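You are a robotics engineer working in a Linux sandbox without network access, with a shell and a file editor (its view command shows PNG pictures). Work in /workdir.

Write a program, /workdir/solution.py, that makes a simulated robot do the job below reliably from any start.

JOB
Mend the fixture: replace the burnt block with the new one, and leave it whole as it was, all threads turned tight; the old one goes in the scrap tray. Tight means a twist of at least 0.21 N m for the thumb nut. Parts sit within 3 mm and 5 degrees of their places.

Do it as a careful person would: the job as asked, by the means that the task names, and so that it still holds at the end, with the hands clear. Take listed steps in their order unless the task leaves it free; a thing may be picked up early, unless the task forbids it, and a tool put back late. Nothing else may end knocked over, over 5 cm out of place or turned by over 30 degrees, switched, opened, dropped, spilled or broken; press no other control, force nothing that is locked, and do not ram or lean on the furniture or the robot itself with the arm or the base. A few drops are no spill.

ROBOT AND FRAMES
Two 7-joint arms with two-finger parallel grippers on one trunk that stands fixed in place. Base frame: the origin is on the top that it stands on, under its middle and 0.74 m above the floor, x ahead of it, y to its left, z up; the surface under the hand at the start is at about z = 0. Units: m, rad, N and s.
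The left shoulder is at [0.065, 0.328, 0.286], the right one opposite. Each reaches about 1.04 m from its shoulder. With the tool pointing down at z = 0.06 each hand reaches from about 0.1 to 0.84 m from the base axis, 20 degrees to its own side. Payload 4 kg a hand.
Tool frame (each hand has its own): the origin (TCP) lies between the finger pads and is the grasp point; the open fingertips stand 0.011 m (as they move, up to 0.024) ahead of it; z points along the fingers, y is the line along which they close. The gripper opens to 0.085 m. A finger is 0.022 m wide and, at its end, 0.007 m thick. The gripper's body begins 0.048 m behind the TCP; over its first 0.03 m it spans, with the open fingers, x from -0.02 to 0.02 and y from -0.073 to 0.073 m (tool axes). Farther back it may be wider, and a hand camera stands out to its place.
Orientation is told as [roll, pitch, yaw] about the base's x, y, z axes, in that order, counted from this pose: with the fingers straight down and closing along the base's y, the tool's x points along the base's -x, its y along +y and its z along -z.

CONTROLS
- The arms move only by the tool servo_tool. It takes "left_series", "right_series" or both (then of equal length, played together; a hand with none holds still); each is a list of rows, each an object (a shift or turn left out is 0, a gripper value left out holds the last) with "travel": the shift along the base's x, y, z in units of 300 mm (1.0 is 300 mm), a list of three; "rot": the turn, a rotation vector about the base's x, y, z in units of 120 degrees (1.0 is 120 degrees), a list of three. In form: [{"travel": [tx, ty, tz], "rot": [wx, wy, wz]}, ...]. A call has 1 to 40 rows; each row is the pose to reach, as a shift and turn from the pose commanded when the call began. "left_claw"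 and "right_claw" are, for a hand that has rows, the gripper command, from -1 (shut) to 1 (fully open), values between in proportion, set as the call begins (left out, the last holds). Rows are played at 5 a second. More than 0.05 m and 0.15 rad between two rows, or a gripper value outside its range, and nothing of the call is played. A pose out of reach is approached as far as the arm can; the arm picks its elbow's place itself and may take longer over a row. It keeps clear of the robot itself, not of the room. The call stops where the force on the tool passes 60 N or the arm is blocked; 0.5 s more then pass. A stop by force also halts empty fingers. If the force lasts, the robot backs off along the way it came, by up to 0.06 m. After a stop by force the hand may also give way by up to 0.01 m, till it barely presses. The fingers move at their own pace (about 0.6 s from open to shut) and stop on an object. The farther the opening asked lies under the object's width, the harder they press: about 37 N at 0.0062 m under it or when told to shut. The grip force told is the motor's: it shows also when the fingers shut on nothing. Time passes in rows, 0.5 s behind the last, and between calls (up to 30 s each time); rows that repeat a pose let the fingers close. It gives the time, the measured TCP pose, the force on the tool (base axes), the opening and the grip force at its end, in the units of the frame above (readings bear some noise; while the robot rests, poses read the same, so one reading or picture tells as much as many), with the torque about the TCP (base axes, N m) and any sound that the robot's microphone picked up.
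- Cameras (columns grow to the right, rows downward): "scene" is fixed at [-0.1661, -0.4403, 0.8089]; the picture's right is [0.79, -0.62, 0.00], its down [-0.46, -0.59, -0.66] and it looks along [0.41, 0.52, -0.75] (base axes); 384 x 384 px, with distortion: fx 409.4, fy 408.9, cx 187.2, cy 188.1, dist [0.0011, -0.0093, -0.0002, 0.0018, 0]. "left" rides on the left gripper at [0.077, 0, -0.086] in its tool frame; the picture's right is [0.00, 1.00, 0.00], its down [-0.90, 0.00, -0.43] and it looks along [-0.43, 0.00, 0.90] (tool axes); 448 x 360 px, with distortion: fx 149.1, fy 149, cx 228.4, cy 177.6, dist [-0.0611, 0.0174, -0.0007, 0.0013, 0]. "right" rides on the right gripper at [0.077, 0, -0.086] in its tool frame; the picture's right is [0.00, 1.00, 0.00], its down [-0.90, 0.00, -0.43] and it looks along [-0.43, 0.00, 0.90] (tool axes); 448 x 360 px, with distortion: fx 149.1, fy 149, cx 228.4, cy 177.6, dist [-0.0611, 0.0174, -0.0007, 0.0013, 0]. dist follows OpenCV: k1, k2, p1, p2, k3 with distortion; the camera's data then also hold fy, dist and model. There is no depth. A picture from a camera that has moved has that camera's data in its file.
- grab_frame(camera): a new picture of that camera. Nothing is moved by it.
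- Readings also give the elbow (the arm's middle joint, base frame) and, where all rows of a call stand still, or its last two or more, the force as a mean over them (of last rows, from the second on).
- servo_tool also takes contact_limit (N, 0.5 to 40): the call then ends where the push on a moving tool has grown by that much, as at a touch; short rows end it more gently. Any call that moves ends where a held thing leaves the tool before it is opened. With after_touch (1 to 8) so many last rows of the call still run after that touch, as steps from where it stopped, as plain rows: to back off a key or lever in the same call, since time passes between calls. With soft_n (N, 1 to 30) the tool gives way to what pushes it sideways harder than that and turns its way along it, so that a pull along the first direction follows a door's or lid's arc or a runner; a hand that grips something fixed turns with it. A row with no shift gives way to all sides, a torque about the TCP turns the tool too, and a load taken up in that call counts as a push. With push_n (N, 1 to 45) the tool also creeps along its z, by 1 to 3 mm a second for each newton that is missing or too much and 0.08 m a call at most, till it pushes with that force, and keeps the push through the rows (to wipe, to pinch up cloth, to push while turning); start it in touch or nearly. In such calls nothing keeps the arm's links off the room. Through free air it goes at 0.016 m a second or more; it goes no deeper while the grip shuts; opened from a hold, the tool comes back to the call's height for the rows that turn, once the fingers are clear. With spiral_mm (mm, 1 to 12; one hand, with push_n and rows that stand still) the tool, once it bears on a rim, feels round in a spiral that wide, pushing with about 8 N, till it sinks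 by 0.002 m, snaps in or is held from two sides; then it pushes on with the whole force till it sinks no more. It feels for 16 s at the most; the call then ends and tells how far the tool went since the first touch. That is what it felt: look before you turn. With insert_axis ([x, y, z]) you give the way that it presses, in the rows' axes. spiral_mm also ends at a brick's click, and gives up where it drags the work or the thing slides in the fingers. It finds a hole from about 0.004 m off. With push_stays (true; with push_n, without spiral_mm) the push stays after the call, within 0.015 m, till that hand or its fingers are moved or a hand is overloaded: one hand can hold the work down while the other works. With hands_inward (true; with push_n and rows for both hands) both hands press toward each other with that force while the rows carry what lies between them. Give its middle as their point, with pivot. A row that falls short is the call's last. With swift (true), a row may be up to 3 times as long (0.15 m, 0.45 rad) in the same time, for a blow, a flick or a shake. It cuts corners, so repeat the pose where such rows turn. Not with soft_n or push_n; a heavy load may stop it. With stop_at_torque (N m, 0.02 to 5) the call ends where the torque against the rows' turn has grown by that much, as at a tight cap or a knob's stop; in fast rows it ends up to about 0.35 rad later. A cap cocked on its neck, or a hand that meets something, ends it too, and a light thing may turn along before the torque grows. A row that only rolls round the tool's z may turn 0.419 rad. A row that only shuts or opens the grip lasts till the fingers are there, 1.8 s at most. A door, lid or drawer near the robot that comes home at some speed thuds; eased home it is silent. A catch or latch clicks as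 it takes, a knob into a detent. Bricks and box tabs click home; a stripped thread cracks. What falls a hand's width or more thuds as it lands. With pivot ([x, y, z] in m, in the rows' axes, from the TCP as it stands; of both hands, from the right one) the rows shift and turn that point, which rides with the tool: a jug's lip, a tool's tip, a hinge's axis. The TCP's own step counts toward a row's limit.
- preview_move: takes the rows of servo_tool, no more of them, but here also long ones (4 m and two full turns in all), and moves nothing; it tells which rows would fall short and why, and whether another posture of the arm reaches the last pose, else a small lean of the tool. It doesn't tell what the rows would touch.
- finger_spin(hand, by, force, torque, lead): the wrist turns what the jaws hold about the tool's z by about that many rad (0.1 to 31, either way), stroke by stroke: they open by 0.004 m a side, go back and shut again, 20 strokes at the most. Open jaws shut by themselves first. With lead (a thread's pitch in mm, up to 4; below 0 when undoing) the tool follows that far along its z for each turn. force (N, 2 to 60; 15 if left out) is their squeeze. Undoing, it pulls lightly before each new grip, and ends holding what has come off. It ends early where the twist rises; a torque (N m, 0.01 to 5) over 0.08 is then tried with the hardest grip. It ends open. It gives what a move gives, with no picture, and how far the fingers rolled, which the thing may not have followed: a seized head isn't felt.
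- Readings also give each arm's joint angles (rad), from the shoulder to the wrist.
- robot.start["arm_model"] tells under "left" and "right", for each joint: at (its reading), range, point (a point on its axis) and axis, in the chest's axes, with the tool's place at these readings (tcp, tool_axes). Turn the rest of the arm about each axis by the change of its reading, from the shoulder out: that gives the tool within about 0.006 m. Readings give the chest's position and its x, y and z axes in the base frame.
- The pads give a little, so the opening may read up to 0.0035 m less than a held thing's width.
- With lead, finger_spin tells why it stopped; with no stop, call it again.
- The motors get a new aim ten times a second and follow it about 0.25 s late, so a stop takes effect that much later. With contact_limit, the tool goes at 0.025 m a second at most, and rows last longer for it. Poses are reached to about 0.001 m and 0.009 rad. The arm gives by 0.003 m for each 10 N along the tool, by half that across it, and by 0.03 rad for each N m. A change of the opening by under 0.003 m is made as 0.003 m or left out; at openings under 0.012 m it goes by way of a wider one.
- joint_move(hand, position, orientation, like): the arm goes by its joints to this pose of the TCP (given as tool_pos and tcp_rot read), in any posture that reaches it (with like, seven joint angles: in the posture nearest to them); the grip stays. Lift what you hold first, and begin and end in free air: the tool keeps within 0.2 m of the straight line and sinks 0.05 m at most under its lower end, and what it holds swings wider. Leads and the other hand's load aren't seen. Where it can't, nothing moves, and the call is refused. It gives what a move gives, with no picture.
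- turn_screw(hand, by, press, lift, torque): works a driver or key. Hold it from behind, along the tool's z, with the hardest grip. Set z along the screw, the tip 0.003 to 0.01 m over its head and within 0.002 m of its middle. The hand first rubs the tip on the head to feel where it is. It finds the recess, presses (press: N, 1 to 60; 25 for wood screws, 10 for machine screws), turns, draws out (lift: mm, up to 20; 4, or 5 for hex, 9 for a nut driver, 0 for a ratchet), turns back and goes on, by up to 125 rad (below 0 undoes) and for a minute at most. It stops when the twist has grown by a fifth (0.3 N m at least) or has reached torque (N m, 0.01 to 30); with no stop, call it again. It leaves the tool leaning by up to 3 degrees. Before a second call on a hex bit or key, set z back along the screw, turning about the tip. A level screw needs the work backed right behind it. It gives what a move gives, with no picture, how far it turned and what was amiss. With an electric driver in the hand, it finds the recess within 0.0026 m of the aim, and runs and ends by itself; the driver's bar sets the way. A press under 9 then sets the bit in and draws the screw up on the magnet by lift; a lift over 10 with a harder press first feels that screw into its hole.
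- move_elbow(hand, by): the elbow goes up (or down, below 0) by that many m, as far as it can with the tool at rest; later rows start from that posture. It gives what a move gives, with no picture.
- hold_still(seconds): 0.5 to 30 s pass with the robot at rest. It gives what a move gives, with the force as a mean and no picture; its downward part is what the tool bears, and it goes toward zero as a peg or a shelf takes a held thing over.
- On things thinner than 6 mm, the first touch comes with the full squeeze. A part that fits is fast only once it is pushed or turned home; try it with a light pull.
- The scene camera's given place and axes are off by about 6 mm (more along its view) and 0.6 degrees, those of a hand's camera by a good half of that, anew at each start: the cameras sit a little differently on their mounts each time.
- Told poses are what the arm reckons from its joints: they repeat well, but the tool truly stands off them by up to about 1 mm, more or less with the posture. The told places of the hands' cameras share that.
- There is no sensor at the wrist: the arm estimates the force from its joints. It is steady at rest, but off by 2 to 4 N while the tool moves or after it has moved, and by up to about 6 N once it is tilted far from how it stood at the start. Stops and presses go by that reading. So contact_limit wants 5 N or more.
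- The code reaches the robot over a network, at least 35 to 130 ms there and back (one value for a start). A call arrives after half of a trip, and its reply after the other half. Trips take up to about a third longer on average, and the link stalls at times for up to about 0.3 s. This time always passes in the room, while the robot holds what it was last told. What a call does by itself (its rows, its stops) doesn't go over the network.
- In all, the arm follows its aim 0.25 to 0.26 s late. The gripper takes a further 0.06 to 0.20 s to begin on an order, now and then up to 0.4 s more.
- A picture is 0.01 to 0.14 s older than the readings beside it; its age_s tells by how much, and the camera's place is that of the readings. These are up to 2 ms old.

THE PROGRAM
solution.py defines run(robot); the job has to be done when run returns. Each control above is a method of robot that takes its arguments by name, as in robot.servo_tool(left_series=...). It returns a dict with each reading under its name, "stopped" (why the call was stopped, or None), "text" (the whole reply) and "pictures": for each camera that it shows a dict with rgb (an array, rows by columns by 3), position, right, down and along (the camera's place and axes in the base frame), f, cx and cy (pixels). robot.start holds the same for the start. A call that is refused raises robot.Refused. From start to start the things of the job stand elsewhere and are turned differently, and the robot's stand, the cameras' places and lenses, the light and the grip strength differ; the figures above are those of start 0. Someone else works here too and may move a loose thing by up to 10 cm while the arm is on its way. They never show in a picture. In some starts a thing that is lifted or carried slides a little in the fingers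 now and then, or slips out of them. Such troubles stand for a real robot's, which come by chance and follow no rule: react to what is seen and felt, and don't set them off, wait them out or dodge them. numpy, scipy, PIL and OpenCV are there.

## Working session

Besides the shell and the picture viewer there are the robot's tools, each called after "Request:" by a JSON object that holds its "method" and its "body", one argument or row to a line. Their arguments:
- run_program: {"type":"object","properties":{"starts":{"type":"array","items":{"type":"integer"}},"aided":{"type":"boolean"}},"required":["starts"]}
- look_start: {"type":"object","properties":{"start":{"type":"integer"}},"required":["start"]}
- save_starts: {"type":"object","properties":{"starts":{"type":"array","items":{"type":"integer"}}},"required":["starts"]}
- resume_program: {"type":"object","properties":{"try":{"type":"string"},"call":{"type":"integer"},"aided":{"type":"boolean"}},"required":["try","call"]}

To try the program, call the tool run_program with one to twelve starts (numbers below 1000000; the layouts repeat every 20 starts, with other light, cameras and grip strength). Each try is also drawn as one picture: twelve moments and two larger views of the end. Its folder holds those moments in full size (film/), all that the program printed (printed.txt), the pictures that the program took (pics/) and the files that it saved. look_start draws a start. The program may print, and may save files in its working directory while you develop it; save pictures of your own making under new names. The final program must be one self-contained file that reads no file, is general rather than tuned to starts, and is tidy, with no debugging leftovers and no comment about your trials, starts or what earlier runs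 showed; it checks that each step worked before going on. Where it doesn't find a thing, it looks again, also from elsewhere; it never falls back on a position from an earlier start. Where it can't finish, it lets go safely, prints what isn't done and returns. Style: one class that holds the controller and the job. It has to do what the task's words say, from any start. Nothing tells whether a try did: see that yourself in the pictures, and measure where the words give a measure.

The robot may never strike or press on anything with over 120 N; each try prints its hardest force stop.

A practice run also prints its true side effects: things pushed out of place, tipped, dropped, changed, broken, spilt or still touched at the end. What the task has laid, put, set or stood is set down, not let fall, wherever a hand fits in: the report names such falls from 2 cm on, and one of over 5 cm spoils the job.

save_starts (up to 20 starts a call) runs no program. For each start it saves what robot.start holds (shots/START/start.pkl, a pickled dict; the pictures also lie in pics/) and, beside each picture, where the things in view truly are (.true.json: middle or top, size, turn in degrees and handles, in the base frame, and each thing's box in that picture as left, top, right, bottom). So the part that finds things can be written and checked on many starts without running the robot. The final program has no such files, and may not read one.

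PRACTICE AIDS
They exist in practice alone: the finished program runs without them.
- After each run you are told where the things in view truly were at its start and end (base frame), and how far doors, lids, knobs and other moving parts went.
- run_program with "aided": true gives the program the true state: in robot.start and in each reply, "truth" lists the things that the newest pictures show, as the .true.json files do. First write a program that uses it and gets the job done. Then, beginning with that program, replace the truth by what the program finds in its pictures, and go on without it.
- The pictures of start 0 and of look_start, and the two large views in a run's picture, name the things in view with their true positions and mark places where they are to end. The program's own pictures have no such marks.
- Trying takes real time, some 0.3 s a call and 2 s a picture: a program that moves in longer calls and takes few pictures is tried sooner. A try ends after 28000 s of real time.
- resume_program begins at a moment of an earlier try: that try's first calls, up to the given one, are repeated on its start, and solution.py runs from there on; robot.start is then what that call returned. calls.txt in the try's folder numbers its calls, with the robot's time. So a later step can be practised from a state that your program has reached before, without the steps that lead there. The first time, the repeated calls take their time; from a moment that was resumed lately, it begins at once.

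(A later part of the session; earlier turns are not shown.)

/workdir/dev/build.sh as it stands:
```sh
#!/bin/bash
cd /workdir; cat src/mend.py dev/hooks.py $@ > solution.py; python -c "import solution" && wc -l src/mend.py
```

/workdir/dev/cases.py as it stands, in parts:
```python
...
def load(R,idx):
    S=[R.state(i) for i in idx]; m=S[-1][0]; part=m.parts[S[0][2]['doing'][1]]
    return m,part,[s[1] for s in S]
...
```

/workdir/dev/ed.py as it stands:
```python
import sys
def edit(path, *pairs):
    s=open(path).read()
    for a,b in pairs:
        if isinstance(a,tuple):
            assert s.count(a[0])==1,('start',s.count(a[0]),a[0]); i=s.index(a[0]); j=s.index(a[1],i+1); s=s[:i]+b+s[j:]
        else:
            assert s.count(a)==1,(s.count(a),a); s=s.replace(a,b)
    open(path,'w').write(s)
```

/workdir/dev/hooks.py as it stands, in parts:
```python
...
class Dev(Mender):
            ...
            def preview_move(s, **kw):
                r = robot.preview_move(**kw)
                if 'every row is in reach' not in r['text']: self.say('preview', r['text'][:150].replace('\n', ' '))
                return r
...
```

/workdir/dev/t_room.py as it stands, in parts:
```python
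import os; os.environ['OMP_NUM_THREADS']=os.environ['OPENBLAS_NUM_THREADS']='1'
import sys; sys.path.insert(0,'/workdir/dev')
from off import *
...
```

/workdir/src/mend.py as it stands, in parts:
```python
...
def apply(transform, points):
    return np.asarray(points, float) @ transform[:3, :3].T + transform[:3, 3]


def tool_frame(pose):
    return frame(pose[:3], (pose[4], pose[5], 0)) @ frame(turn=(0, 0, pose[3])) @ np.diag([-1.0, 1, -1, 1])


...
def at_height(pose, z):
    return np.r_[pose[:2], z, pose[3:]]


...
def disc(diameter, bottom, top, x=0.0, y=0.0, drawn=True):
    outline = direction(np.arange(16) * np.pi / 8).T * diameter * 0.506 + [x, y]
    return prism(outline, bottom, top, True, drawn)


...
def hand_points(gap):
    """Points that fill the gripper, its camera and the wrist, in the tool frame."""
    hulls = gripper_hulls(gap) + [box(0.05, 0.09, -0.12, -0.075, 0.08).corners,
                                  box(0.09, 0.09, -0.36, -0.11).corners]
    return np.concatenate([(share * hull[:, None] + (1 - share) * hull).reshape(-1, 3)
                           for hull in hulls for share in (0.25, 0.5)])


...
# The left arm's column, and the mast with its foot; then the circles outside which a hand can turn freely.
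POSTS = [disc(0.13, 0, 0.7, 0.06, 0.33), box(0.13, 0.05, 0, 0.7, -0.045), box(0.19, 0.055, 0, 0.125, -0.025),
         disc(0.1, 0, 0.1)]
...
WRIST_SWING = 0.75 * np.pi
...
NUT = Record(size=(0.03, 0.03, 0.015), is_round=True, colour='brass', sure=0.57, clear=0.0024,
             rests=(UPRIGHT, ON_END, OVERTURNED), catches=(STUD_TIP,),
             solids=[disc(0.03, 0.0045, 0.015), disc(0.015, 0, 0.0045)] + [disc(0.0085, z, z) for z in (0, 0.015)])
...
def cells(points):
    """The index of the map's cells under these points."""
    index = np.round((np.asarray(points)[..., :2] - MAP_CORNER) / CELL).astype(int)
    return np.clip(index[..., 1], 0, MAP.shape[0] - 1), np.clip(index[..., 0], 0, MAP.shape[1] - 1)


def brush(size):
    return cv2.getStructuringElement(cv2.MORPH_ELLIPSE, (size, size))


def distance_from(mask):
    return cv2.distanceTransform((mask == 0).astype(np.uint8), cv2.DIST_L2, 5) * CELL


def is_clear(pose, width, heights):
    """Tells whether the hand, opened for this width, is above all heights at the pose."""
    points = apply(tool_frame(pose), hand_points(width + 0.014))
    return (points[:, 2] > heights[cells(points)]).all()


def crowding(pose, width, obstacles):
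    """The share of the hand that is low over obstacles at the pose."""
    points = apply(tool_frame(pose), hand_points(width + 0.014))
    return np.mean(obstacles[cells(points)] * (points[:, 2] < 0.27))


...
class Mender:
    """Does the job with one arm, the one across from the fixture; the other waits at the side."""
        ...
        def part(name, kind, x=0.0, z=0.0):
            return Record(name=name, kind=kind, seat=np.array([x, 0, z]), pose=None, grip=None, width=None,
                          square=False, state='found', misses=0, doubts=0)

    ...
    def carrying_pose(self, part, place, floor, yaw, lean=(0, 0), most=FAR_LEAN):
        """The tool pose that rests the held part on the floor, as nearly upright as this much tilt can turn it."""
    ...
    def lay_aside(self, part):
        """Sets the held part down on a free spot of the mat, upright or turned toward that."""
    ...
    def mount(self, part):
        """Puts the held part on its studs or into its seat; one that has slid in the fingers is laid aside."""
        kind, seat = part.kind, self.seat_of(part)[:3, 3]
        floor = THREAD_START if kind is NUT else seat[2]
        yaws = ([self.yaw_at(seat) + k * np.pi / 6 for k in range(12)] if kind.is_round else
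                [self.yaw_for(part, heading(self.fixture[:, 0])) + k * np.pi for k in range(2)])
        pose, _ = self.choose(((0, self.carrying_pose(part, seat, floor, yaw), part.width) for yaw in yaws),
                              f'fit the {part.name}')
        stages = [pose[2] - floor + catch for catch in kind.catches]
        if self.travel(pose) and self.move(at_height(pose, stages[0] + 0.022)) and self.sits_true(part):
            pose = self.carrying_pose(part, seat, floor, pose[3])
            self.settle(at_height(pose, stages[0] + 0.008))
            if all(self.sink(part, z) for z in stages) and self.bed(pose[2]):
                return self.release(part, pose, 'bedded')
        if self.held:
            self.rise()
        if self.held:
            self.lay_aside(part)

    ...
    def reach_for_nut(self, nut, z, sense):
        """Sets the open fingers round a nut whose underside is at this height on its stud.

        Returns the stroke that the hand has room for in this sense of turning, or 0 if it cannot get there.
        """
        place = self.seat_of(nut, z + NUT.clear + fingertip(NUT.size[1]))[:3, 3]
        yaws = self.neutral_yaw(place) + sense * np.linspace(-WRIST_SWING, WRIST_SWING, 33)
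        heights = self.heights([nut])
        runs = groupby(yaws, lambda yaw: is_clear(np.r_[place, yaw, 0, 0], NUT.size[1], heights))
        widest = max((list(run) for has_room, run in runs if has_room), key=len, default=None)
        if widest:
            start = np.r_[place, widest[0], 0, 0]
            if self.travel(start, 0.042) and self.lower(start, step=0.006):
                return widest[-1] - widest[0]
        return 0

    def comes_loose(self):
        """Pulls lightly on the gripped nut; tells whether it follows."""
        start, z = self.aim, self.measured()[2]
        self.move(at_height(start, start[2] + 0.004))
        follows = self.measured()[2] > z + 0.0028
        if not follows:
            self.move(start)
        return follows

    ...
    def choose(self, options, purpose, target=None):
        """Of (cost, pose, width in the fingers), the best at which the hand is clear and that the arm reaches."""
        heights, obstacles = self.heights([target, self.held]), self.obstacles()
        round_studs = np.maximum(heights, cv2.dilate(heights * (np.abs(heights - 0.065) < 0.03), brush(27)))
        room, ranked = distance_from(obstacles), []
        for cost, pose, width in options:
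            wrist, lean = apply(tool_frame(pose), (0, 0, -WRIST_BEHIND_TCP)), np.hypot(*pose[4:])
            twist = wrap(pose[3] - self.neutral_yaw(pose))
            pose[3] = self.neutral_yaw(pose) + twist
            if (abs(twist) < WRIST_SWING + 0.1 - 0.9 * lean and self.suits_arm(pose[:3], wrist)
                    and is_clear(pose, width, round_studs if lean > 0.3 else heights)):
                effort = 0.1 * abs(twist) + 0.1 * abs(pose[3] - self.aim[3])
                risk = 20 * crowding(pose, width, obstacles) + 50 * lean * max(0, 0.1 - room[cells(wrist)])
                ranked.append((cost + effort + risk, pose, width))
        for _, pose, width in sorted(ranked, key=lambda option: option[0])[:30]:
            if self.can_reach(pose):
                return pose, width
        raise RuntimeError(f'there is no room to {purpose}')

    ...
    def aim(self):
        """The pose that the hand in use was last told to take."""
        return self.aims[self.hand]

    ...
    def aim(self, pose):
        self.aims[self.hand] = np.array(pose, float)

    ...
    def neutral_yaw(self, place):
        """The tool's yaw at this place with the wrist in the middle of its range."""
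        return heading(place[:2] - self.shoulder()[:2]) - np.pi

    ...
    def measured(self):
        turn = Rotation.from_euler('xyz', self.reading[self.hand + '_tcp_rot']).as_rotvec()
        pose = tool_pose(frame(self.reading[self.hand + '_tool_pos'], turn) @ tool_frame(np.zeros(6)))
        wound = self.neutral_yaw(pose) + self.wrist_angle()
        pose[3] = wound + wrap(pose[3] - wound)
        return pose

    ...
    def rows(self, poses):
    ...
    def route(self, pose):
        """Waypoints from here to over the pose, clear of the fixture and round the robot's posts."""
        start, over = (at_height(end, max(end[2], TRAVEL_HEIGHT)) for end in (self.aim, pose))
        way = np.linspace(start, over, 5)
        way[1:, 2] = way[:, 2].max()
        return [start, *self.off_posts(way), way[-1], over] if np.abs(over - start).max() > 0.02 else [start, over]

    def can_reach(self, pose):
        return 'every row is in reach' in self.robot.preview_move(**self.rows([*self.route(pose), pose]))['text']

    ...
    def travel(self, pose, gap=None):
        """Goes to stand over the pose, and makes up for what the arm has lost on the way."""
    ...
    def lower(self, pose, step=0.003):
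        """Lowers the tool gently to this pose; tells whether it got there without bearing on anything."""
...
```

```bash
cd /workdir; sed -n 1,135p runs/044_start217/out.txt | cut -c1-220 | grep -v "LOOK" | sed -n '18,30p;95,125p'
```

```text
  46.4  > survey_table 
  46.4   > overview 
  51.2    . 17 to [240.0 -100.0 320.0] [-4.32 0.00 0.00] err [-0.5 -0.3 0.2] [1 1 3] F [1 -1 -0] gap [85.3] q [0.6 0.5 -0.9 1.3 0.4 1.5 -0.3] el 0.65  
  51.2   > overview 
  53.8    . 9 to [300.0 80.0 320.0] [-4.55 0.00 0.00] err [-0.3 -0.2 0.0] [1 1 -5] F [0 -2 0] gap [85.3] q [-0.1 0.2 -1.1 1.7 0.2 1.4 0.4] el 0.7  
  53.8   > overview 
  57.1    . 13 to [400.0 100.0 320.0] [-3.14 0.00 0.00] err [-0.1 0.0 0.1] [3 2 4] F [-0 -2 1] gap [85.3] q [0.1 0.3 -0.7 1.5 0.2 1.4 -0.8] el 0.69  
  57.1   > search scrap tray
  57.1    > examine scrap tray
  62.7     . 21 to [132.5 100.0 145.0] [-4.99 0.00 0.00] err [-0.1 0.1 0.1] [-0 2 -1] F [1 -1 1] gap [85.3] q [0.4 0.2 -1.0 2.3 0.3 0.7 0.2] el 0.7  
  64.7     . 5 to [132.5 100.0 145.0] [-4.57 0.00 0.00] err [-0.1 -0.1 -0.2] [1 2 2] F [1 -1 1] gap [85.3] q [0.5 0.2 -0.9 2.3 0.3 0.7 -0.1] el 0.7  
  69.9     . 21 to [372.5 100.0 145.0] [-1.87 0.00 0.00] err [0.0 0.1 0.1] [-4 3 3] F [-1 1 0] gap [85.3] q [0.6 0.4 -0.1 1.9 0.0 0.8 -1.9] el 0.67  
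  69.9     DETECT scrap tray 0.78 place [252.5 100.0 20.0] at [255.3 99.8 14.0] up [0.00 -0.00 1.00] no truth
 212.5    fit thumb nut 0.96 at [299.8 -220.4 -0.0] moved [-0.2 -0.4 -0.0] no truth
 212.5    fit thumb nut 0.55 at [298.3 -220.8 15.0] moved [-1.7 -0.8 0.0] no truth
 212.5  > take_off thumb nut
 212.5   > find thumb nut
 215.8    . 11 to [195.1 -290.2 145.0] [-3.87 0.00 0.00] err [-0.2 0.5 -0.5] [1 2 4] F [2 -0 2] gap [43.9] q [1.6 0.9 0.6 1.0 -0.5 1.3 -0.4] el 0.53  
 215.8    fit thumb nut 0.94 at [194.9 -290.1 76.0] moved [-0.2 0.0 -0.0] no truth
 215.8    fit thumb nut 0.94 at [194.9 -290.1 76.0] moved [-0.2 0.0 -0.0] no truth
 215.8    fit thumb nut 0.82 at [198.1 -292.9 83.5] moved [3.1 -2.8 -0.0] no truth
 215.8    fit thumb nut 0.20 at [194.8 -289.3 88.5] moved [-0.3 0.9 -0.0] no truth
 215.8   > pick thumb nut
 215.8    > unscrew thumb nut
 218.4     . 9 to [195.1 -290.2 145.0] [-4.95 0.00 0.00] err [0.7 0.6 -0.4] [-1 2 -4] F [3 -1 0] gap [40.8] q [1.3 0.9 -0.2 0.9 0.2 1.3 0.4] el 0.54  
 219.2     . 9 to [195.1 -290.2 101.5] [-4.95 0.00 0.00] err [0.8 0.6 43.2] [-1 2 -4] F [3 -0 0] gap [40.8] q [1.3 0.9 -0.2 0.9 0.2 1.3 0.4] el 0.54 STOP None ['left hand out of reach, approached as far as the arm can: r
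 220.2     . 2 to [195.9 -289.6 142.3] [-4.95 0.00 -0.00] err [0.0 0.0 2.3] [0 0 0] F [3 -0 0] gap [40.8] q [1.3 0.9 -0.2 0.9 0.2 1.3 0.4] el 0.54  
 221.1     . 1 to [195.9 -289.6 142.3] [-4.95 0.00 -0.00] err [0.0 0.0 2.3] [0 0 0] F [3 -0 0] gap [40.8] q [1.3 0.9 -0.2 0.9 0.2 1.3 0.4] el 0.54  
 221.1    < unscrew FALSE
```

View /workdir/runs/044_start217/film.png

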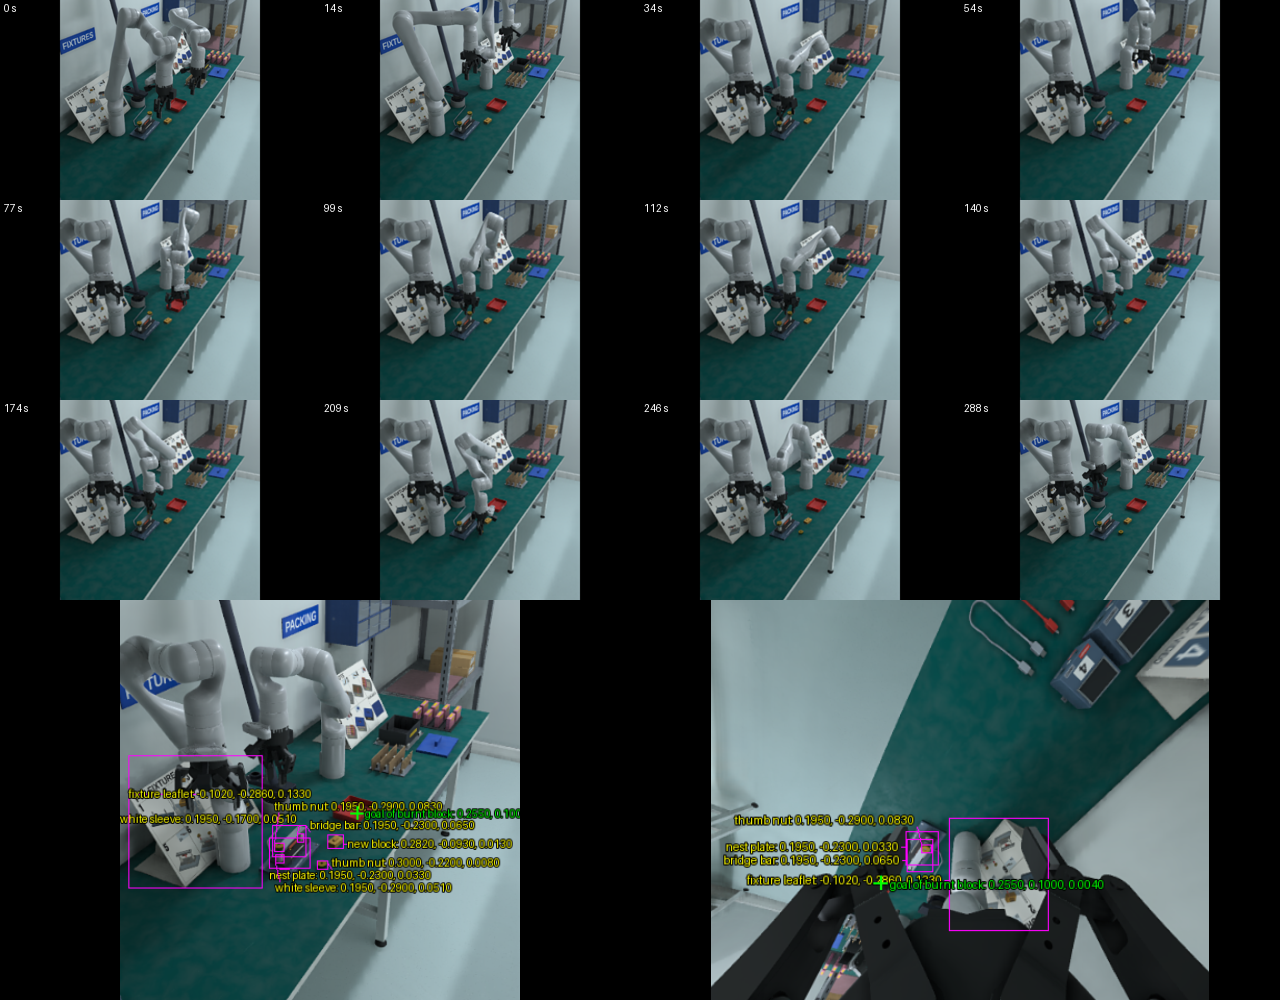

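```bash
cd /workdir; grep -n "" runs/044_start217/calls.txt | awk -F'[ :]+' 'NR>100 && NR<135' | cut -c1-140; python - <<'E'
import pickle,numpy as np
np.set_printoptions(precision=4,suppress=True)
for s in (0,13,17):
    st=pickle.load(open(f'shots/{s}/start.pkl','rb'))
    print(s, st['chest position'] if 'chest position' in st else [k for k in st])
    am=st['arm_model']['left']
    print(am if s==0 else (am['joints'][0] if 'joints' in am else ''))
E
```

```text
101:101 212.5 s servo_tool
102:102 212.7 s grab_frame
103:103 212.9 s preview_move
104:104 215.8 s servo_tool
105:105 215.9 s grab_frame
106:106 218.4 s servo_tool
107:107 219.2 s servo_tool
108:108 220.2 s servo_tool
109:109 221.1 s servo_tool
110:110 222.1 s servo_tool
111:111 222.2 s grab_frame
112:112 223.3 s servo_tool
113:113 224.4 s servo_tool
114:114 225.2 s servo_tool
115:115 226.2 s servo_tool
116:116 227.0 s servo_tool
117:117 227.1 s grab_frame
118:118 228.5 s servo_tool
119:119 229.5 s servo_tool
120:120 230.3 s servo_tool
121:121 231.3 s servo_tool
122:122 232.2 s servo_tool
123:123 232.3 s grab_frame
124:124 233.4 s servo_tool
125:125 234.4 s servo_tool
126:126 235.2 s servo_tool
127:127 236.3 s servo_tool
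128:128 237.1 s servo_tool
129:129 237.2 s grab_frame
130:130 238.3 s servo_tool
131:131 239.3 s servo_tool
132:132 240.2 s servo_tool
133:133 241.2 s servo_tool
134:134 242.0 s servo_tool
0 [0.0002, 0.0, 0.2859]
{'at': [2.05373, -0.61139, 1.19101, 1.79786, 0.56182, 1.59383, 2.21936], 'range': [[-3.05433, 3.05433], [-2.19911, 2.19911], [-3.05433, 3.05433], [0.03491, 2.53073], [-3.05433, 3.05433], [-2.04204, 2.04204], [-3.05433, 3.05433]], 'point': [[0.06, 0.33, -0.1283], [0.0648, 0.3275, 0.0], [0.1265, 0.4315, 0.1723], [0.1782, 0.5353, 0.348], [0.2998, 0.366, 0.3562], [0.3636, 0.2816, 0.3586], [0.3634, 0.2814, 0.1911]], 'axis': [[0.0, 0.0, -1.0], [0.8857, -0.4643, 0.0], [0.2665, 0.5084, 0.8189], [0.6814, 0.5015, -0.5331], [0.6042, -0.7965, 0.023], [0.7967, 0.6043, -0.0007], [-0.0006, -0.0003, -1.0]], 'slides': [False, False, False, False, False, False, False], 'tcp': [0.3633, 0.2813, 0.0491], 'tool_axes': [[-1.0, -0.0003, 0.0006], [-0.0003, 1.0, -0.0003], [-0.0006, -0.0003, -1.0]]}
13 [0.0, 0.0001, 0.2857]

17 [-0.0001, 0.0001, 0.2857]
```

```bash
cd /workdir; for d in runs/043_start21*; do echo $d; done >/dev/null; python - <<'E'
import json,glob,numpy as np
for s in range(20):
    f=glob.glob(f'/workdir/shots/{s}/pics/*scene*.true.json')
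    t=json.load(open(f[0]))
    if isinstance(t,dict): t=t.get('things',t)
    b=[x for x in t if x['name']=='bridge bar']
    n=[x['centre'][:2] for x in t if x['name']=='thumb nut']
    col=lambda p: np.hypot(p[0]-0.065,abs(p[1])-0.328)
    print(s,[(x['centre'][:2],x['yaw']) for x in b],'col dist',[round(col(x['centre']),3) for x in b],[round(col(p),3) for p in n])
E
```

```text
0 [([0.205, 0.13], -90.0)] col dist [np.float64(0.242)] [np.float64(0.197), np.float64(0.294)]
1 [([0.205, 0.23], -90.0)] col dist [np.float64(0.171)] [np.float64(0.145), np.float64(0.211)]
2 [([0.205, 0.13], -90.0)] col dist [np.float64(0.242)] [np.float64(0.197), np.float64(0.294)]
3 [([0.205, 0.13], -90.0)] col dist [np.float64(0.242)] [np.float64(0.197), np.float64(0.294)]
4 [([0.205, 0.13], -90.0)] col dist [np.float64(0.242)] [np.float64(0.197), np.float64(0.294)]
5 [([0.155, 0.13], -90.0)] col dist [np.float64(0.217)] [np.float64(0.165), np.float64(0.273)]
6 [([0.205, 0.13], -90.0)] col dist [np.float64(0.242)] [np.float64(0.197), np.float64(0.294)]
7 [([0.205, 0.13], -90.0)] col dist [np.float64(0.242)] [np.float64(0.197), np.float64(0.294)]
8 [([0.205, 0.13], -90.0)] col dist [np.float64(0.242)] [np.float64(0.197), np.float64(0.294)]
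9 [([0.205, 0.13], -90.0)] col dist [np.float64(0.242)] [np.float64(0.197), np.float64(0.294)]
10 [([0.205, 0.23], -90.0)] col dist [np.float64(0.171)] [np.float64(0.145), np.float64(0.211)]
11 [([0.155, 0.13], -90.0)] col dist [np.float64(0.217)] [np.float64(0.165), np.float64(0.273)]
12 [([0.105, 0.13], -90.0)] col dist [np.float64(0.202)] [np.float64(0.144), np.float64(0.261)]
13 [([0.155, 0.18], -90.0)] col dist [np.float64(0.173)] [np.float64(0.126), np.float64(0.227)]
14 [([0.205, 0.13], -90.0)] col dist [np.float64(0.242)] [np.float64(0.197), np.float64(0.294)]
15 [([0.205, 0.08], -90.0)] col dist [np.float64(0.285)] [np.float64(0.234), np.float64(0.338)]
16 [([0.205, 0.13], -90.0)] col dist [np.float64(0.242)] [np.float64(0.197), np.float64(0.294)]
17 [([0.195, -0.23], 90.0)] col dist [np.float64(0.163)] [np.float64(0.135), np.float64(0.205)]
18 [([0.205, 0.23], -90.0)] col dist [np.float64(0.171)] [np.float64(0.145), np.float64(0.211)]
19 [([0.205, 0.13], -90.0)] col dist [np.float64(0.242)] [np.float64(0.197), np.float64(0.294)]
```

```bash
cd /workdir; cat > dev/x_probe.py <<'E'

def run(robot):
    m = Mender.__new__(Mender); m.robot, m.reading = robot, robot.start; m.aims = {}; m.hand = 'left'; m.held = None
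    m.aim = m.measured()
    print('aim', m.aim, robot.start['right_elbow'], robot.start['right_tool_pos'], robot.start['right_joint angles'])
    col = np.array([0.06, -0.33])
    for place in [(0.195, -0.29), (0.155, -0.24), (0.155, -0.18), (0.105, -0.19)]:
        for z in (0.145, 0.1015, 0.03):
            line = ''; model = ''
            for twist in np.linspace(-WRIST_SWING, WRIST_SWING, 33):
                pose = np.r_[place, z, m.neutral_yaw(np.array(place)) + twist, 0, 0]
                out = np.r_[0.3, -0.15, 0.145, pose[3], 0, 0]
                poses = [at_height(m.aim, 0.145), np.r_[out[:3], m.aim[3:]], *np.linspace(np.r_[out[:3], m.aim[3:]], out, 3)[1:], at_height(pose, 0.145), pose]
                t = robot.preview_move(**m.rows(poses))['text']
                line += '.' if 'every row is in reach' in t else 'O' if 'other arm' in t else 'x'
                if line[-1] != '.' and line.count(line[-1]) == 1 and z == 0.03: print('   ', t[:260].replace('\n', ' '))
                pts = apply(tool_frame(pose), hand_points(0.044))
                d = np.linalg.norm(pts[:, :2] - col, axis=1).min()
                model += str(int(min(9, d * 100)))
            print(place, z); print('  ', line); print('  ', model)
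E
cat src/mend.py dev/x_probe.py > solution.py
```

```text
(no output)
```

Request:
{"method": "resume_program", "body": {
  "try": "044_start217",
  "call": 104
}}

```text
start 217: the program ran to its end; ended at 261 s after 396 calls; force stops 0; side effects: none; picture: runs/045_start217/film.png
truly, at the start (base frame, m): new block middle [0.282, -0.093, 0.013], turned 81.0 degrees; nest plate middle [0.195, -0.23, 0.033], turned 90.0 degrees; bridge bar middle [0.195, -0.23, 0.065], turned 90.0 degrees; white sleeve middle [0.195, -0.29, 0.051], turned 90.0 degrees; white sleeve middle [0.195, -0.17, 0.051], turned 90.0 degrees; thumb nut middle [0.195, -0.29, 0.083], turned 90.0 degrees; thumb nut middle [0.195, -0.17, 0.083], turned 90.0 degrees; scrap tray top [0.255, 0.1, 0.004], turned 87.0 degrees; scrap tray middle [0.255, 0.1, 0.014], turned 87.0 degrees
truly, at the end (base frame, m): new block middle [0.282, -0.093, 0.013], turned 81.0 degrees; nest plate middle [0.195, -0.23, 0.033], turned 90.0 degrees; bridge bar middle [0.195, -0.23, 0.065], turned 90.0 degrees; white sleeve middle [0.195, -0.29, 0.051], turned 90.0 degrees; white sleeve middle [0.195, -0.17, 0.051], turned 90.0 degrees; thumb nut middle [0.195, -0.29, 0.083], turned 90.0 degrees; thumb nut middle [0.3, -0.22, 0.008], turned -53.0 degrees; scrap tray top [0.255, 0.1, 0.004], turned 87.0 degrees; fixture leaflet middle [-0.102, -0.286, 0.133], turned 92.0 degrees; scrap tray middle [0.255, 0.1, 0.014], turned 87.0 degrees
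aim [ 1.95100000e-01 -2.89600000e-01  1.44800000e-01 -3.86918131e+00
  1.16673246e-03  4.31725770e-03] [-0.033, -0.505, 0.657] [0.25, -0.6194, 0.4198] [1.03, -0.504, 1.342, 1.443, 0.504, 1.796, -0.6]
(0.195, -0.29) 0.145
   ..OOOOOOOOOOO....................
   643233332235678788788777889999887
(0.195, -0.29) 0.1015
   .OOOOOOOOOOOOO...................
   643233332235678788788777889999887
    left hand would fall short: row 6 (row 6: the arm would meet the other arm; short by 0.115 m and 0.0 rad; another posture of the arm reaches the last pose)
(0.195, -0.29) 0.03
   .OOOOOOOOOOOOO...................
   643233332235678788788777889999887
(0.155, -0.24) 0.145
   ......OOOOOOOOOOO................
   777643212222123567777777666778888
(0.155, -0.24) 0.1015
   .....OOOOOOOOOOOO................
   777643212222123567777777666778888
    left hand would fall short: row 6 (row 6: the arm would meet the other arm; short by 0.085 m and 0.0 rad; no clear posture reaches the last pose from here; it does with the tool turned by [-0.262, -0.035, 0.0] rad about the base axes)
(0.155, -0.24) 0.03
   .....OOOOOOOOOOOO................
   777643212222123567777777666778888
(0.155, -0.18) 0.145
   .................................
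   999999766677766679999999999999999
(0.155, -0.18) 0.1015
   .................................
   999999766677766679999999999999999
(0.155, -0.18) 0.03
   .................................
   999999766677766679999999999999999
(0.105, -0.19) 0.145
   ...........OOOO..................
   888888875433344333467888888888889
(0.105, -0.19) 0.1015
   ...........OOOOO.................
   888888875433344333467888888888889
    left hand would fall short: row 5 (row 5: the arm would meet the other arm; short by 0.006 m and 0.0 rad; another posture of the arm reaches the last pose)
(0.105, -0.19) 0.03
   ...........OOOOO.................
   888888875433344333467888888888889
```

```bash
cd /workdir; grep -n "> mount new block" -A8 runs/044_start213/out.txt | cut -c1-200; awk '{print}' runs/044_start213/calls.txt | awk '$2>30' | head -3; grep -n "> mount new block" runs/044_start213/out.txt
cat > dev/x_probe.py <<'E'

def run(robot):
    m = Mender.__new__(Mender); m.robot, m.reading = robot, robot.start; m.aims = {}; m.hand = 'right'; m.held = None
    m.aim = m.measured()
    print('aim', m.aim)
    col = np.array([0.06, 0.33])
    for z in (0.1, 0.03):
      for yaw in (-np.pi / 2, -3 * np.pi / 2, np.pi / 2):
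        for dx in (0, -0.01, -0.02):
            line = ''; model = ''
            for dy in np.arange(0, 0.06, 0.005):
                place = (0.155 + dx, 0.18 + dy)
                pose = np.r_[place, z, yaw, 0, 0]
                t = robot.preview_move(**m.rows([*m.route(pose), pose]))['text']
                line += '.' if 'every row is in reach' in t else 'O' if 'other arm' in t else 'x'
                pts = apply(tool_frame(pose), hand_points(0.044))
                d = np.linalg.norm(pts[:, :2] - col, axis=1).min()
                model += f' {d * 1000:.0f}'
            print(z, round(yaw, 2), round(yaw - m.neutral_yaw(pose), 2), dx, line, model, t[:150].replace('\n', ' ') if dx == 0 else '')
E
cat src/mend.py dev/x_probe.py > solution.py; awk '$2>44 && $2<56' runs/044_start213/calls.txt
```

```text
402: 534.1   > mount new block
403- 537.5    . 14 to [154.3 180.4 145.0] [-1.57 0.00 0.00] err [-0.2 0.3 -0.3] [-1 -4 -0] F [-0 -1 -2] gap [29.9] q [0.8 1.1 -1.3 1.5 1.0 1.4 -0.6] el 0.49  
404- 538.7    . 3 to [154.3 180.4 66.9] [-1.57 0.00 0.00] err [-0.1 0.4 -0.3] [-1 -4 -0] F [1 0 -1] gap [29.9] q [0.8 1.2 -1.3 1.5 1.1 1.3 -0.6] el 0.45  
405- 538.7    > sits_true new block
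406- 538.7     LOOK 46
407- 538.7     fit new block 0.89 at [154.1 180.0 38.8] moved [-0.1 -0.1 0.0] no truth
408- 540.1    . 4 to [154.3 180.4 52.9] [-1.57 0.00 0.00] err [0.2 0.4 -0.3] [-1 -4 -0] F [-1 -1 1] gap [29.9] q [0.8 1.2 -1.2 1.5 1.2 1.3 -0.6] el 0.45  
409- 541.1    . 2 to [154.3 180.4 52.9] [-1.57 0.00 0.00] err [-0.5 -0.4 -0.1] [-1 -4 -0] F [-0 -1 -1] gap [29.9] q [0.8 1.2 -1.2 1.5 1.2 1.3 -0.6] el 0.45  
410- 541.1    > sink new block
15 30.1 s servo_tool
16 30.1 s grab_frame
17 32.4 s servo_tool
402: 534.1   > mount new block
27 44.4 s servo_tool
28 44.4 s grab_frame
29 49.0 s servo_tool
30 49.0 s grab_frame
31 51.4 s servo_tool
32 51.5 s grab_frame
33 54.7 s servo_tool
34 54.7 s grab_frame
35 55.0 s preview_move
```

Request:
{"method": "resume_program", "body": {
  "try": "044_start213",
  "call": 27
}}

```text
start 213: the program ran to its end; ended at 56 s after 216 calls; force stops 0; side effects: none; picture: runs/046_start213/film.png
truly, at the start (base frame, m): new block middle [0.201, 0.025, 0.013], turned 158.0 degrees; nest plate middle [0.155, 0.18, 0.033], turned -90.0 degrees; bridge bar middle [0.155, 0.18, 0.065], turned -90.0 degrees; white sleeve middle [0.155, 0.24, 0.051], turned -90.0 degrees; white sleeve middle [0.155, 0.12, 0.051], turned -90.0 degrees; thumb nut middle [0.155, 0.24, 0.083], turned -90.0 degrees; thumb nut middle [0.155, 0.12, 0.083], turned -90.0 degrees; scrap tray top [0.095, -0.15, 0.004], turned -93.0 degrees; fixture leaflet middle [0.438, 0.185, 0.133], turned -86.0 degrees
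truly, at the end (base frame, m): new block middle [0.201, 0.025, 0.013], turned 158.0 degrees; nest plate middle [0.155, 0.18, 0.033], turned -90.0 degrees; bridge bar middle [0.155, 0.18, 0.065], turned -90.0 degrees; white sleeve middle [0.155, 0.24, 0.051], turned -90.0 degrees; white sleeve middle [0.155, 0.12, 0.051], turned -90.0 degrees; thumb nut middle [0.155, 0.24, 0.083], turned -90.0 degrees; thumb nut middle [0.155, 0.12, 0.083], turned -90.0 degrees; burnt block middle [0.155, 0.18, 0.025], turned -90.0 degrees; scrap tray top [0.095, -0.15, 0.004], turned -93.0 degrees; fixture leaflet middle [0.438, 0.185, 0.133], turned -86.0 degrees; scrap tray middle [0.095, -0.15, 0.014], turned -93.0 degrees
aim [ 1.97300000e-01  1.98600000e-01  1.44500000e-01 -3.91819131e+00
  4.94332652e-03  7.50649688e-04]
0.1 -1.57 0.16 0 ............  67 64 61 58 56 54 52 51 50 50 50 50 every row is in reach
0.1 -1.57 0.14 -0.01 ........OOOO  60 57 53 50 47 45 43 41 40 40 40 40 
0.1 -1.57 0.12 -0.02 ......OOOOOO  54 50 46 42 39 36 34 32 30 30 30 30 
0.1 -4.71 -2.98 0 ............  116 112 107 103 99 94 90 86 82 78 74 71 every row is in reach
0.1 -4.71 -3.0 -0.01 ............  112 108 103 98 94 89 85 81 76 72 68 64 
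0.1 -4.71 -3.02 -0.02 ............  109 104 100 95 90 85 81 76 72 67 63 58 
0.1 1.57 3.3 0 ............  116 112 107 103 99 94 90 86 82 78 74 71 every row is in reach
0.1 1.57 3.28 -0.01 ............  112 108 103 98 94 89 85 81 76 72 68 64 
0.1 1.57 3.27 -0.02 ............  109 104 100 95 90 85 81 76 72 67 63 58 
0.03 -1.57 0.16 0 ............  67 64 61 58 56 54 52 51 50 50 50 50 every row is in reach
0.03 -1.57 0.14 -0.01 ........OOOO  60 57 53 50 47 45 43 41 40 40 40 40 
0.03 -1.57 0.12 -0.02 ......OOOOOO  54 50 46 42 39 36 34 32 30 30 30 30 
0.03 -4.71 -2.98 0 ............  116 112 107 103 99 94 90 86 82 78 74 71 every row is in reach
0.03 -4.71 -3.0 -0.01 ............  112 108 103 98 94 89 85 81 76 72 68 64 
0.03 -4.71 -3.02 -0.02 ............  109 104 100 95 90 85 81 76 72 67 63 58 
0.03 1.57 3.3 0 ............  116 112 107 103 99 94 90 86 82 78 74 71 every row is in reach
0.03 1.57 3.28 -0.01 ............  112 108 103 98 94 89 85 81 76 72 68 64 
0.03 1.57 3.27 -0.02 ............  109 104 100 95 90 85 81 76 72 67 63 58
```

```bash
cd /workdir; cat > /tmp/e.py <<'E'
import sys; sys.path.insert(0,'/workdir/dev')
from ed import edit
edit('/workdir/src/mend.py',
("POSTS = [disc(0.13, 0, 0.7, 0.06, 0.33),", "POSTS = [disc(0.094, 0, 0.7, 0.06, 0.33),"),
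(("        yaws = self.neutral_yaw(place) + sense * np.linspace(-WRIST_SWING, WRIST_SWING, 33)\n", "    def comes_loose"),
'''        yaws = self.neutral_yaw(place) + sense * WRIST_SWING * np.arange(-17, 18) / 16
        heights = self.heights([nut])
        runs = groupby((np.r_[place, yaw, 0, 0] for yaw in yaws),
                       lambda pose: is_clear(pose, NUT.size[1], heights) and self.can_reach(pose))
        widest = max((list(run) for has_room, run in runs if has_room), key=len, default=[])
        for spare in (1, 3):
            stroke = widest[spare:-spare]
            if len(stroke) > 1 and self.travel(stroke[0], 0.042) and self.lower(stroke[0], step=0.006):
                return stroke[-1][3] - stroke[0][3]
        return 0

'''),
('''        room, ranked = distance_from(obstacles), []
''','''        round_posts = cv2.dilate(heights * (heights > 0.5), brush(23))
        room, ranked = distance_from(obstacles), []
'''),
('''                risk = 20 * crowding(pose, width, obstacles) + 50 * lean * max(0, 0.1 - room[cells(wrist)])
''','''                risk = (20 * crowding(pose, width, obstacles) + 50 * lean * max(0, 0.1 - room[cells(wrist)])
                        + 0.7 * (not is_clear(pose, width, round_posts)))
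'''),
("key=lambda option: option[0])[:30]:", "key=lambda option: option[0])[:60]:"),
('''        pose, _ = self.choose(((0, self.carrying_pose(part, seat, floor, yaw), part.width) for yaw in yaws),
                              f'fit the {part.name}')
''','''        try:
            pose, _ = self.choose(((0, self.carrying_pose(part, seat, floor, yaw), part.width) for yaw in yaws),
                                  f'fit the {part.name}')
        except RuntimeError:
            return self.lay_aside(part)
'''),
)
E
python /tmp/e.py; cat dev/t_room.py >/dev/null; timeout 500 python dev/t_room.py 420 0
```

```text
block 4 of 60 
plate 4 of 60 
sleeve0 2 of 60 
sleeve1 3 of 60 
bar 3 of 60 
nut0 6 of 60 
nut1 10 of 60 
Counter({'': 388, 'post': 18, 'dig': 13, 'stud': 1})
[[134, 246], [101, 32], [102, 217], [102, 252], [66, 256], [65, 259], [118, -218], [88, 10], [79, 261], [153, 308], [100, 251], [122, 12], [77, 259], [79, 264], [82, 250], [155, -352], [19, 173], [107, 257]]
time 0.08667982078733899 0.35068178176879883
```

```bash
cd /workdir; dev/build.sh
```

```text
1429 src/mend.py
```

Request:
{"method": "run_program", "body": {
  "starts": [213,217,233,237,232,221]
}}

```text
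start 213: the program ran to its end; ended at 1327 s after 791 calls; force stops 0; side effects: none; picture: runs/047_start213/film.png
truly, at the start (base frame, m): new block middle [0.201, 0.025, 0.013], turned 158.0 degrees; nest plate middle [0.155, 0.18, 0.033], turned -90.0 degrees; bridge bar middle [0.155, 0.18, 0.065], turned -90.0 degrees; white sleeve middle [0.155, 0.24, 0.051], turned -90.0 degrees; white sleeve middle [0.155, 0.12, 0.051], turned -90.0 degrees; thumb nut middle [0.155, 0.24, 0.083], turned -90.0 degrees; thumb nut middle [0.155, 0.12, 0.083], turned -90.0 degrees; scrap tray top [0.095, -0.15, 0.004], turned -93.0 degrees; fixture leaflet middle [0.438, 0.185, 0.133], turned -86.0 degrees
truly, at the end (base frame, m): new block middle [0.155, 0.18, 0.025], turned -90.0 degrees; nest plate middle [0.154, 0.181, 0.033], turned -90.0 degrees; bridge bar middle [0.155, 0.18, 0.065], turned 90.0 degrees; white sleeve middle [0.156, 0.24, 0.051], turned -105.0 degrees; white sleeve middle [0.155, 0.121, 0.051], turned -72.0 degrees; thumb nut middle [0.155, 0.24, 0.083], turned 56.0 degrees; thumb nut middle [0.155, 0.12, 0.083], turned -43.0 degrees; burnt block middle [0.095, -0.15, 0.017], turned -130.0 degrees; scrap tray top [0.095, -0.15, 0.004], turned -93.0 degrees; scrap tray middle [0.095, -0.15, 0.014], turned -93.0 degrees

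start 217: the program ran to its end; ended at 1067 s after 670 calls; force stops 0; side effects: none; picture: runs/047_start217/film.png
truly, at the start (base frame, m): new block middle [0.282, -0.093, 0.013], turned 81.0 degrees; nest plate middle [0.195, -0.23, 0.033], turned 90.0 degrees; bridge bar middle [0.195, -0.23, 0.065], turned 90.0 degrees; white sleeve middle [0.195, -0.29, 0.051], turned 90.0 degrees; white sleeve middle [0.195, -0.17, 0.051], turned 90.0 degrees; thumb nut middle [0.195, -0.29, 0.083], turned 90.0 degrees; thumb nut middle [0.195, -0.17, 0.083], turned 90.0 degrees; scrap tray top [0.255, 0.1, 0.004], turned 87.0 degrees; scrap tray middle [0.255, 0.1, 0.014], turned 87.0 degrees
truly, at the end (base frame, m): nest plate middle [0.196, -0.231, 0.033], turned 90.0 degrees; bridge bar middle [0.195, -0.231, 0.065], turned 90.0 degrees; white sleeve middle [0.195, -0.29, 0.051], turned 70.0 degrees; white sleeve middle [0.195, -0.171, 0.051], turned 91.0 degrees; thumb nut middle [0.195, -0.29, 0.083], turned 116.0 degrees; thumb nut middle [0.195, -0.17, 0.083], turned -150.0 degrees; burnt block middle [0.255, 0.1, 0.017], turned 130.0 degrees; scrap tray top [0.255, 0.1, 0.004], turned 87.0 degrees; scrap tray middle [0.255, 0.1, 0.014], turned 87.0 degrees

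start 233: the program ran to its end; ended at 1030 s after 677 calls; force stops 0; side effects: none; picture: runs/047_start233/film.png
truly, at the start (base frame, m): new block middle [0.201, 0.025, 0.013], turned 158.0 degrees; nest plate middle [0.155, 0.18, 0.033], turned -90.0 degrees; bridge bar middle [0.155, 0.18, 0.065], turned -90.0 degrees; white sleeve middle [0.155, 0.24, 0.051], turned -90.0 degrees; white sleeve middle [0.155, 0.12, 0.051], turned -90.0 degrees; thumb nut middle [0.155, 0.24, 0.083], turned -90.0 degrees; thumb nut middle [0.155, 0.12, 0.083], turned -90.0 degrees; scrap tray top [0.095, -0.15, 0.004], turned -93.0 degrees; fixture leaflet middle [0.438, 0.185, 0.133], turned -86.0 degrees; scrap tray middle [0.095, -0.15, 0.014], turned -93.0 degrees
truly, at the end (base frame, m): new block middle [0.155, 0.18, 0.025], turned -90.0 degrees; nest plate middle [0.155, 0.18, 0.033], turned -90.0 degrees; bridge bar middle [0.156, 0.18, 0.065], turned -90.0 degrees; white sleeve middle [0.155, 0.241, 0.051], turned 165.0 degrees; white sleeve middle [0.155, 0.12, 0.051], turned -72.0 degrees; thumb nut middle [0.155, 0.24, 0.083], turned 27.0 degrees; thumb nut middle [0.155, 0.12, 0.083], turned 10.0 degrees; burnt block middle [0.096, -0.148, 0.017], turned -129.0 degrees; scrap tray top [0.095, -0.15, 0.004], turned -93.0 degrees; scrap tray middle [0.095, -0.15, 0.014], turned -93.0 degrees

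start 237: the program ran to its end; ended at 1032 s after 664 calls; force stops 0; side effects: none; picture: runs/047_start237/film.png
truly, at the start (base frame, m): new block middle [0.282, -0.093, 0.013], turned 81.0 degrees; nest plate middle [0.195, -0.23, 0.033], turned 90.0 degrees; bridge bar middle [0.195, -0.23, 0.065], turned 90.0 degrees; white sleeve middle [0.195, -0.29, 0.051], turned 90.0 degrees; white sleeve middle [0.195, -0.17, 0.051], turned 90.0 degrees; thumb nut middle [0.195, -0.29, 0.083], turned 90.0 degrees; thumb nut middle [0.195, -0.17, 0.083], turned 90.0 degrees; burnt block middle [0.195, -0.23, 0.025], turned 90.0 degrees; scrap tray top [0.255, 0.1, 0.004], turned 87.0 degrees; scrap tray middle [0.255, 0.1, 0.014], turned 87.0 degrees
truly, at the end (base frame, m): new block middle [0.195, -0.23, 0.025], turned 90.0 degrees; nest plate middle [0.195, -0.23, 0.033], turned 89.0 degrees; bridge bar middle [0.195, -0.23, 0.065], turned 90.0 degrees; white sleeve middle [0.195, -0.29, 0.051], turned 71.0 degrees; white sleeve middle [0.195, -0.17, 0.051], turned 91.0 degrees; thumb nut middle [0.195, -0.29, 0.083], turned 170.0 degrees; thumb nut middle [0.195, -0.17, 0.083], turned -145.0 degrees; burnt block middle [0.255, 0.099, 0.017], turned 130.0 degrees; scrap tray top [0.255, 0.1, 0.004], turned 87.0 degrees; scrap tray middle [0.255, 0.1, 0.014], turned 87.0 degrees

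start 232: the program ran to its end; ended at 1292 s after 836 calls; force stops 0; side effects: none; picture: runs/047_start232/film.png
truly, at the start (base frame, m): new block middle [0.141, -0.022, 0.013], turned -131.0 degrees; nest plate middle [0.105, 0.13, 0.033], turned -90.0 degrees; bridge bar middle [0.105, 0.13, 0.065], turned -90.0 degrees; thumb nut middle [0.105, 0.19, 0.083], turned -90.0 degrees; thumb nut middle [0.105, 0.07, 0.083], turned -90.0 degrees; scrap tray top [0.045, -0.2, 0.004], turned -93.0 degrees; fixture leaflet middle [0.338, 0.143, 0.133], turned -86.0 degrees
truly, at the end (base frame, m): new block middle [0.105, 0.13, 0.025], turned -90.0 degrees; nest plate middle [0.105, 0.131, 0.033], turned -90.0 degrees; bridge bar middle [0.106, 0.131, 0.065], turned -90.0 degrees; white sleeve middle [0.106, 0.07, 0.051], turned -50.0 degrees; thumb nut middle [0.105, 0.19, 0.083], turned -21.0 degrees; thumb nut middle [0.105, 0.07, 0.083], turned -9.0 degrees; burnt block middle [0.049, -0.176, 0.017], turned -118.0 degrees; scrap tray top [0.045, -0.2, 0.004], turned -93.0 degrees; scrap tray middle [0.045, -0.2, 0.014], turned -93.0 degrees

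start 221: the program ran to its end; ended at 999 s after 656 calls; force stops 0; side effects: none; picture: runs/047_start221/film.png
truly, at the start (base frame, m): new block middle [0.068, 0.102, 0.013], turned 130.0 degrees; nest plate middle [0.205, 0.23, 0.033], turned -90.0 degrees; bridge bar middle [0.205, 0.23, 0.065], turned -90.0 degrees; white sleeve middle [0.205, 0.29, 0.051], turned -90.0 degrees; white sleeve middle [0.205, 0.17, 0.051], turned -90.0 degrees; thumb nut middle [0.205, 0.29, 0.083], turned -90.0 degrees; thumb nut middle [0.205, 0.17, 0.083], turned -90.0 degrees; scrap tray top [0.145, -0.1, 0.004], turned -93.0 degrees; fixture leaflet middle [0.442, 0.327, 0.133], turned -79.0 degrees; scrap tray middle [0.145, -0.1, 0.014], turned -93.0 degrees
truly, at the end (base frame, m): new block middle [0.205, 0.23, 0.025], turned 90.0 degrees; nest plate middle [0.206, 0.23, 0.033], turned -90.0 degrees; bridge bar middle [0.205, 0.23, 0.065], turned -90.0 degrees; white sleeve middle [0.205, 0.17, 0.051], turned -84.0 degrees; thumb nut middle [0.205, 0.29, 0.083], turned 79.0 degrees; thumb nut middle [0.205, 0.17, 0.083], turned 114.0 degrees; burnt block middle [0.146, -0.079, 0.017], turned -99.0 degrees; scrap tray top [0.145, -0.1, 0.004], turned -93.0 degrees; scrap tray middle [0.145, -0.1, 0.014], turned -93.0 degrees
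```

```bash
cd /workdir; python dev/sum.py 047; cat runs/047_*/printed.txt | head
```

```text
== 047_start213  | 1326.8  END real 1913
   44.0 FIXTURE [154.4 180.0] 90.12 cam [1.6 -2.4 -0.7] [-0.27 0.19 0.09] no truth
   mounts block:0 block:0 plate:0 sleeve:0 sleeve:2 bar:0 nut:0 nut:0 | spins 4.992T 8.168T 4.538? 3.718T 3.473T | picks 18 overviews 3
   odd: 521.3 sits_true; 698.8 pick; 707.3 bridge bar 0.76 place [270.0 -102.5 20.0] at [277.1 -102.5 14.9] up [0.03 0.06 -1.00] no truth; 761.8 bridge bar 0.75 place [350.0 -187.5 20.0] at [379.7 -221.4 11.0] up [-0.00 -0.00 -1.00] no truth; 812.4 bridge bar 0.70 place [347.5 -227.5 20.0] at [378.2 -258.0 11.1] up [0.00 -0.00 1.00] no truth
== 047_start217  | 1066.8  END real 1545
   46.2 FIXTURE [195.0 -230.1] 89.94 cam [-1.6 0.4 14.7] [-0.14 -0.21 0.45] no truth
   mounts block:0 plate:1 sleeve:0 sleeve:0 bar:0 nut:0 nut:0 | spins 5.149T 0.035T 4.992T 0.017T | picks 14 overviews 3
== 047_start221  | 998.7  END real 1471
   44.0 FIXTURE [205.1 229.9] 90.19 cam [3.0 -5.7 0.5] [0.04 0.15 -0.13] no truth
   mounts block:0 plate:0 sleeve:2 sleeve:0 bar:0 nut:0 nut:0 | spins 4.992T 0.384T 5.236T 0.035T | picks 14 overviews 3
== 047_start232  | 1291.6  END real 1794
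   44.3 FIXTURE [104.5 130.7] 89.86 cam [2.2 -1.7 -4.4] [-0.06 -0.36 0.17] no truth
   mounts block:1 block:0 plate:0 sleeve:1 sleeve:1 bar:0 bar:1 nut:0 nut:0 | spins 6.702T 0.209T 8.151T 0.035T | picks 18 overviews 3
   odd: 574.4 bed; 768.0 bed; 1001.8 grasp; 1001.8 pick; 1014.5 thumb nut 0.75 place [110.0 -85.0 20.0] at [108.1 -89.1 7.6] up [0.00 0.00 1.00] no truth
== 047_start233  | 1030.4  END real 1522
   44.1 FIXTURE [155.2 179.9] 89.83 cam [3.4 -1.2 -3.3] [-0.39 0.11 0.06] no truth
   mounts block:0 plate:0 sleeve:0 sleeve:0 bar:0 nut:0 nut:0 | spins 4.992T 0.017T 4.869T 0.384T | picks 14 overviews 3
== 047_start237  | 1031.6  END real 1487
   44.6 FIXTURE [195.0 -229.8] 89.9 cam [-1.5 -0.3 -2.8] [-0.44 -0.23 0.03] no truth
   mounts block:0 plate:0 sleeve:0 sleeve:1 bar:0 nut:0 nut:0 | spins 5.236T 0.017T 4.992T 0.017T | picks 15 overviews 3
   odd: 488.0 grasp; 488.0 pick; 497.7 new block 0.59 place [292.5 -67.5 20.0] at [293.2 -64.3 12.5] up [0.00 -0.00 1.00] no truth
```

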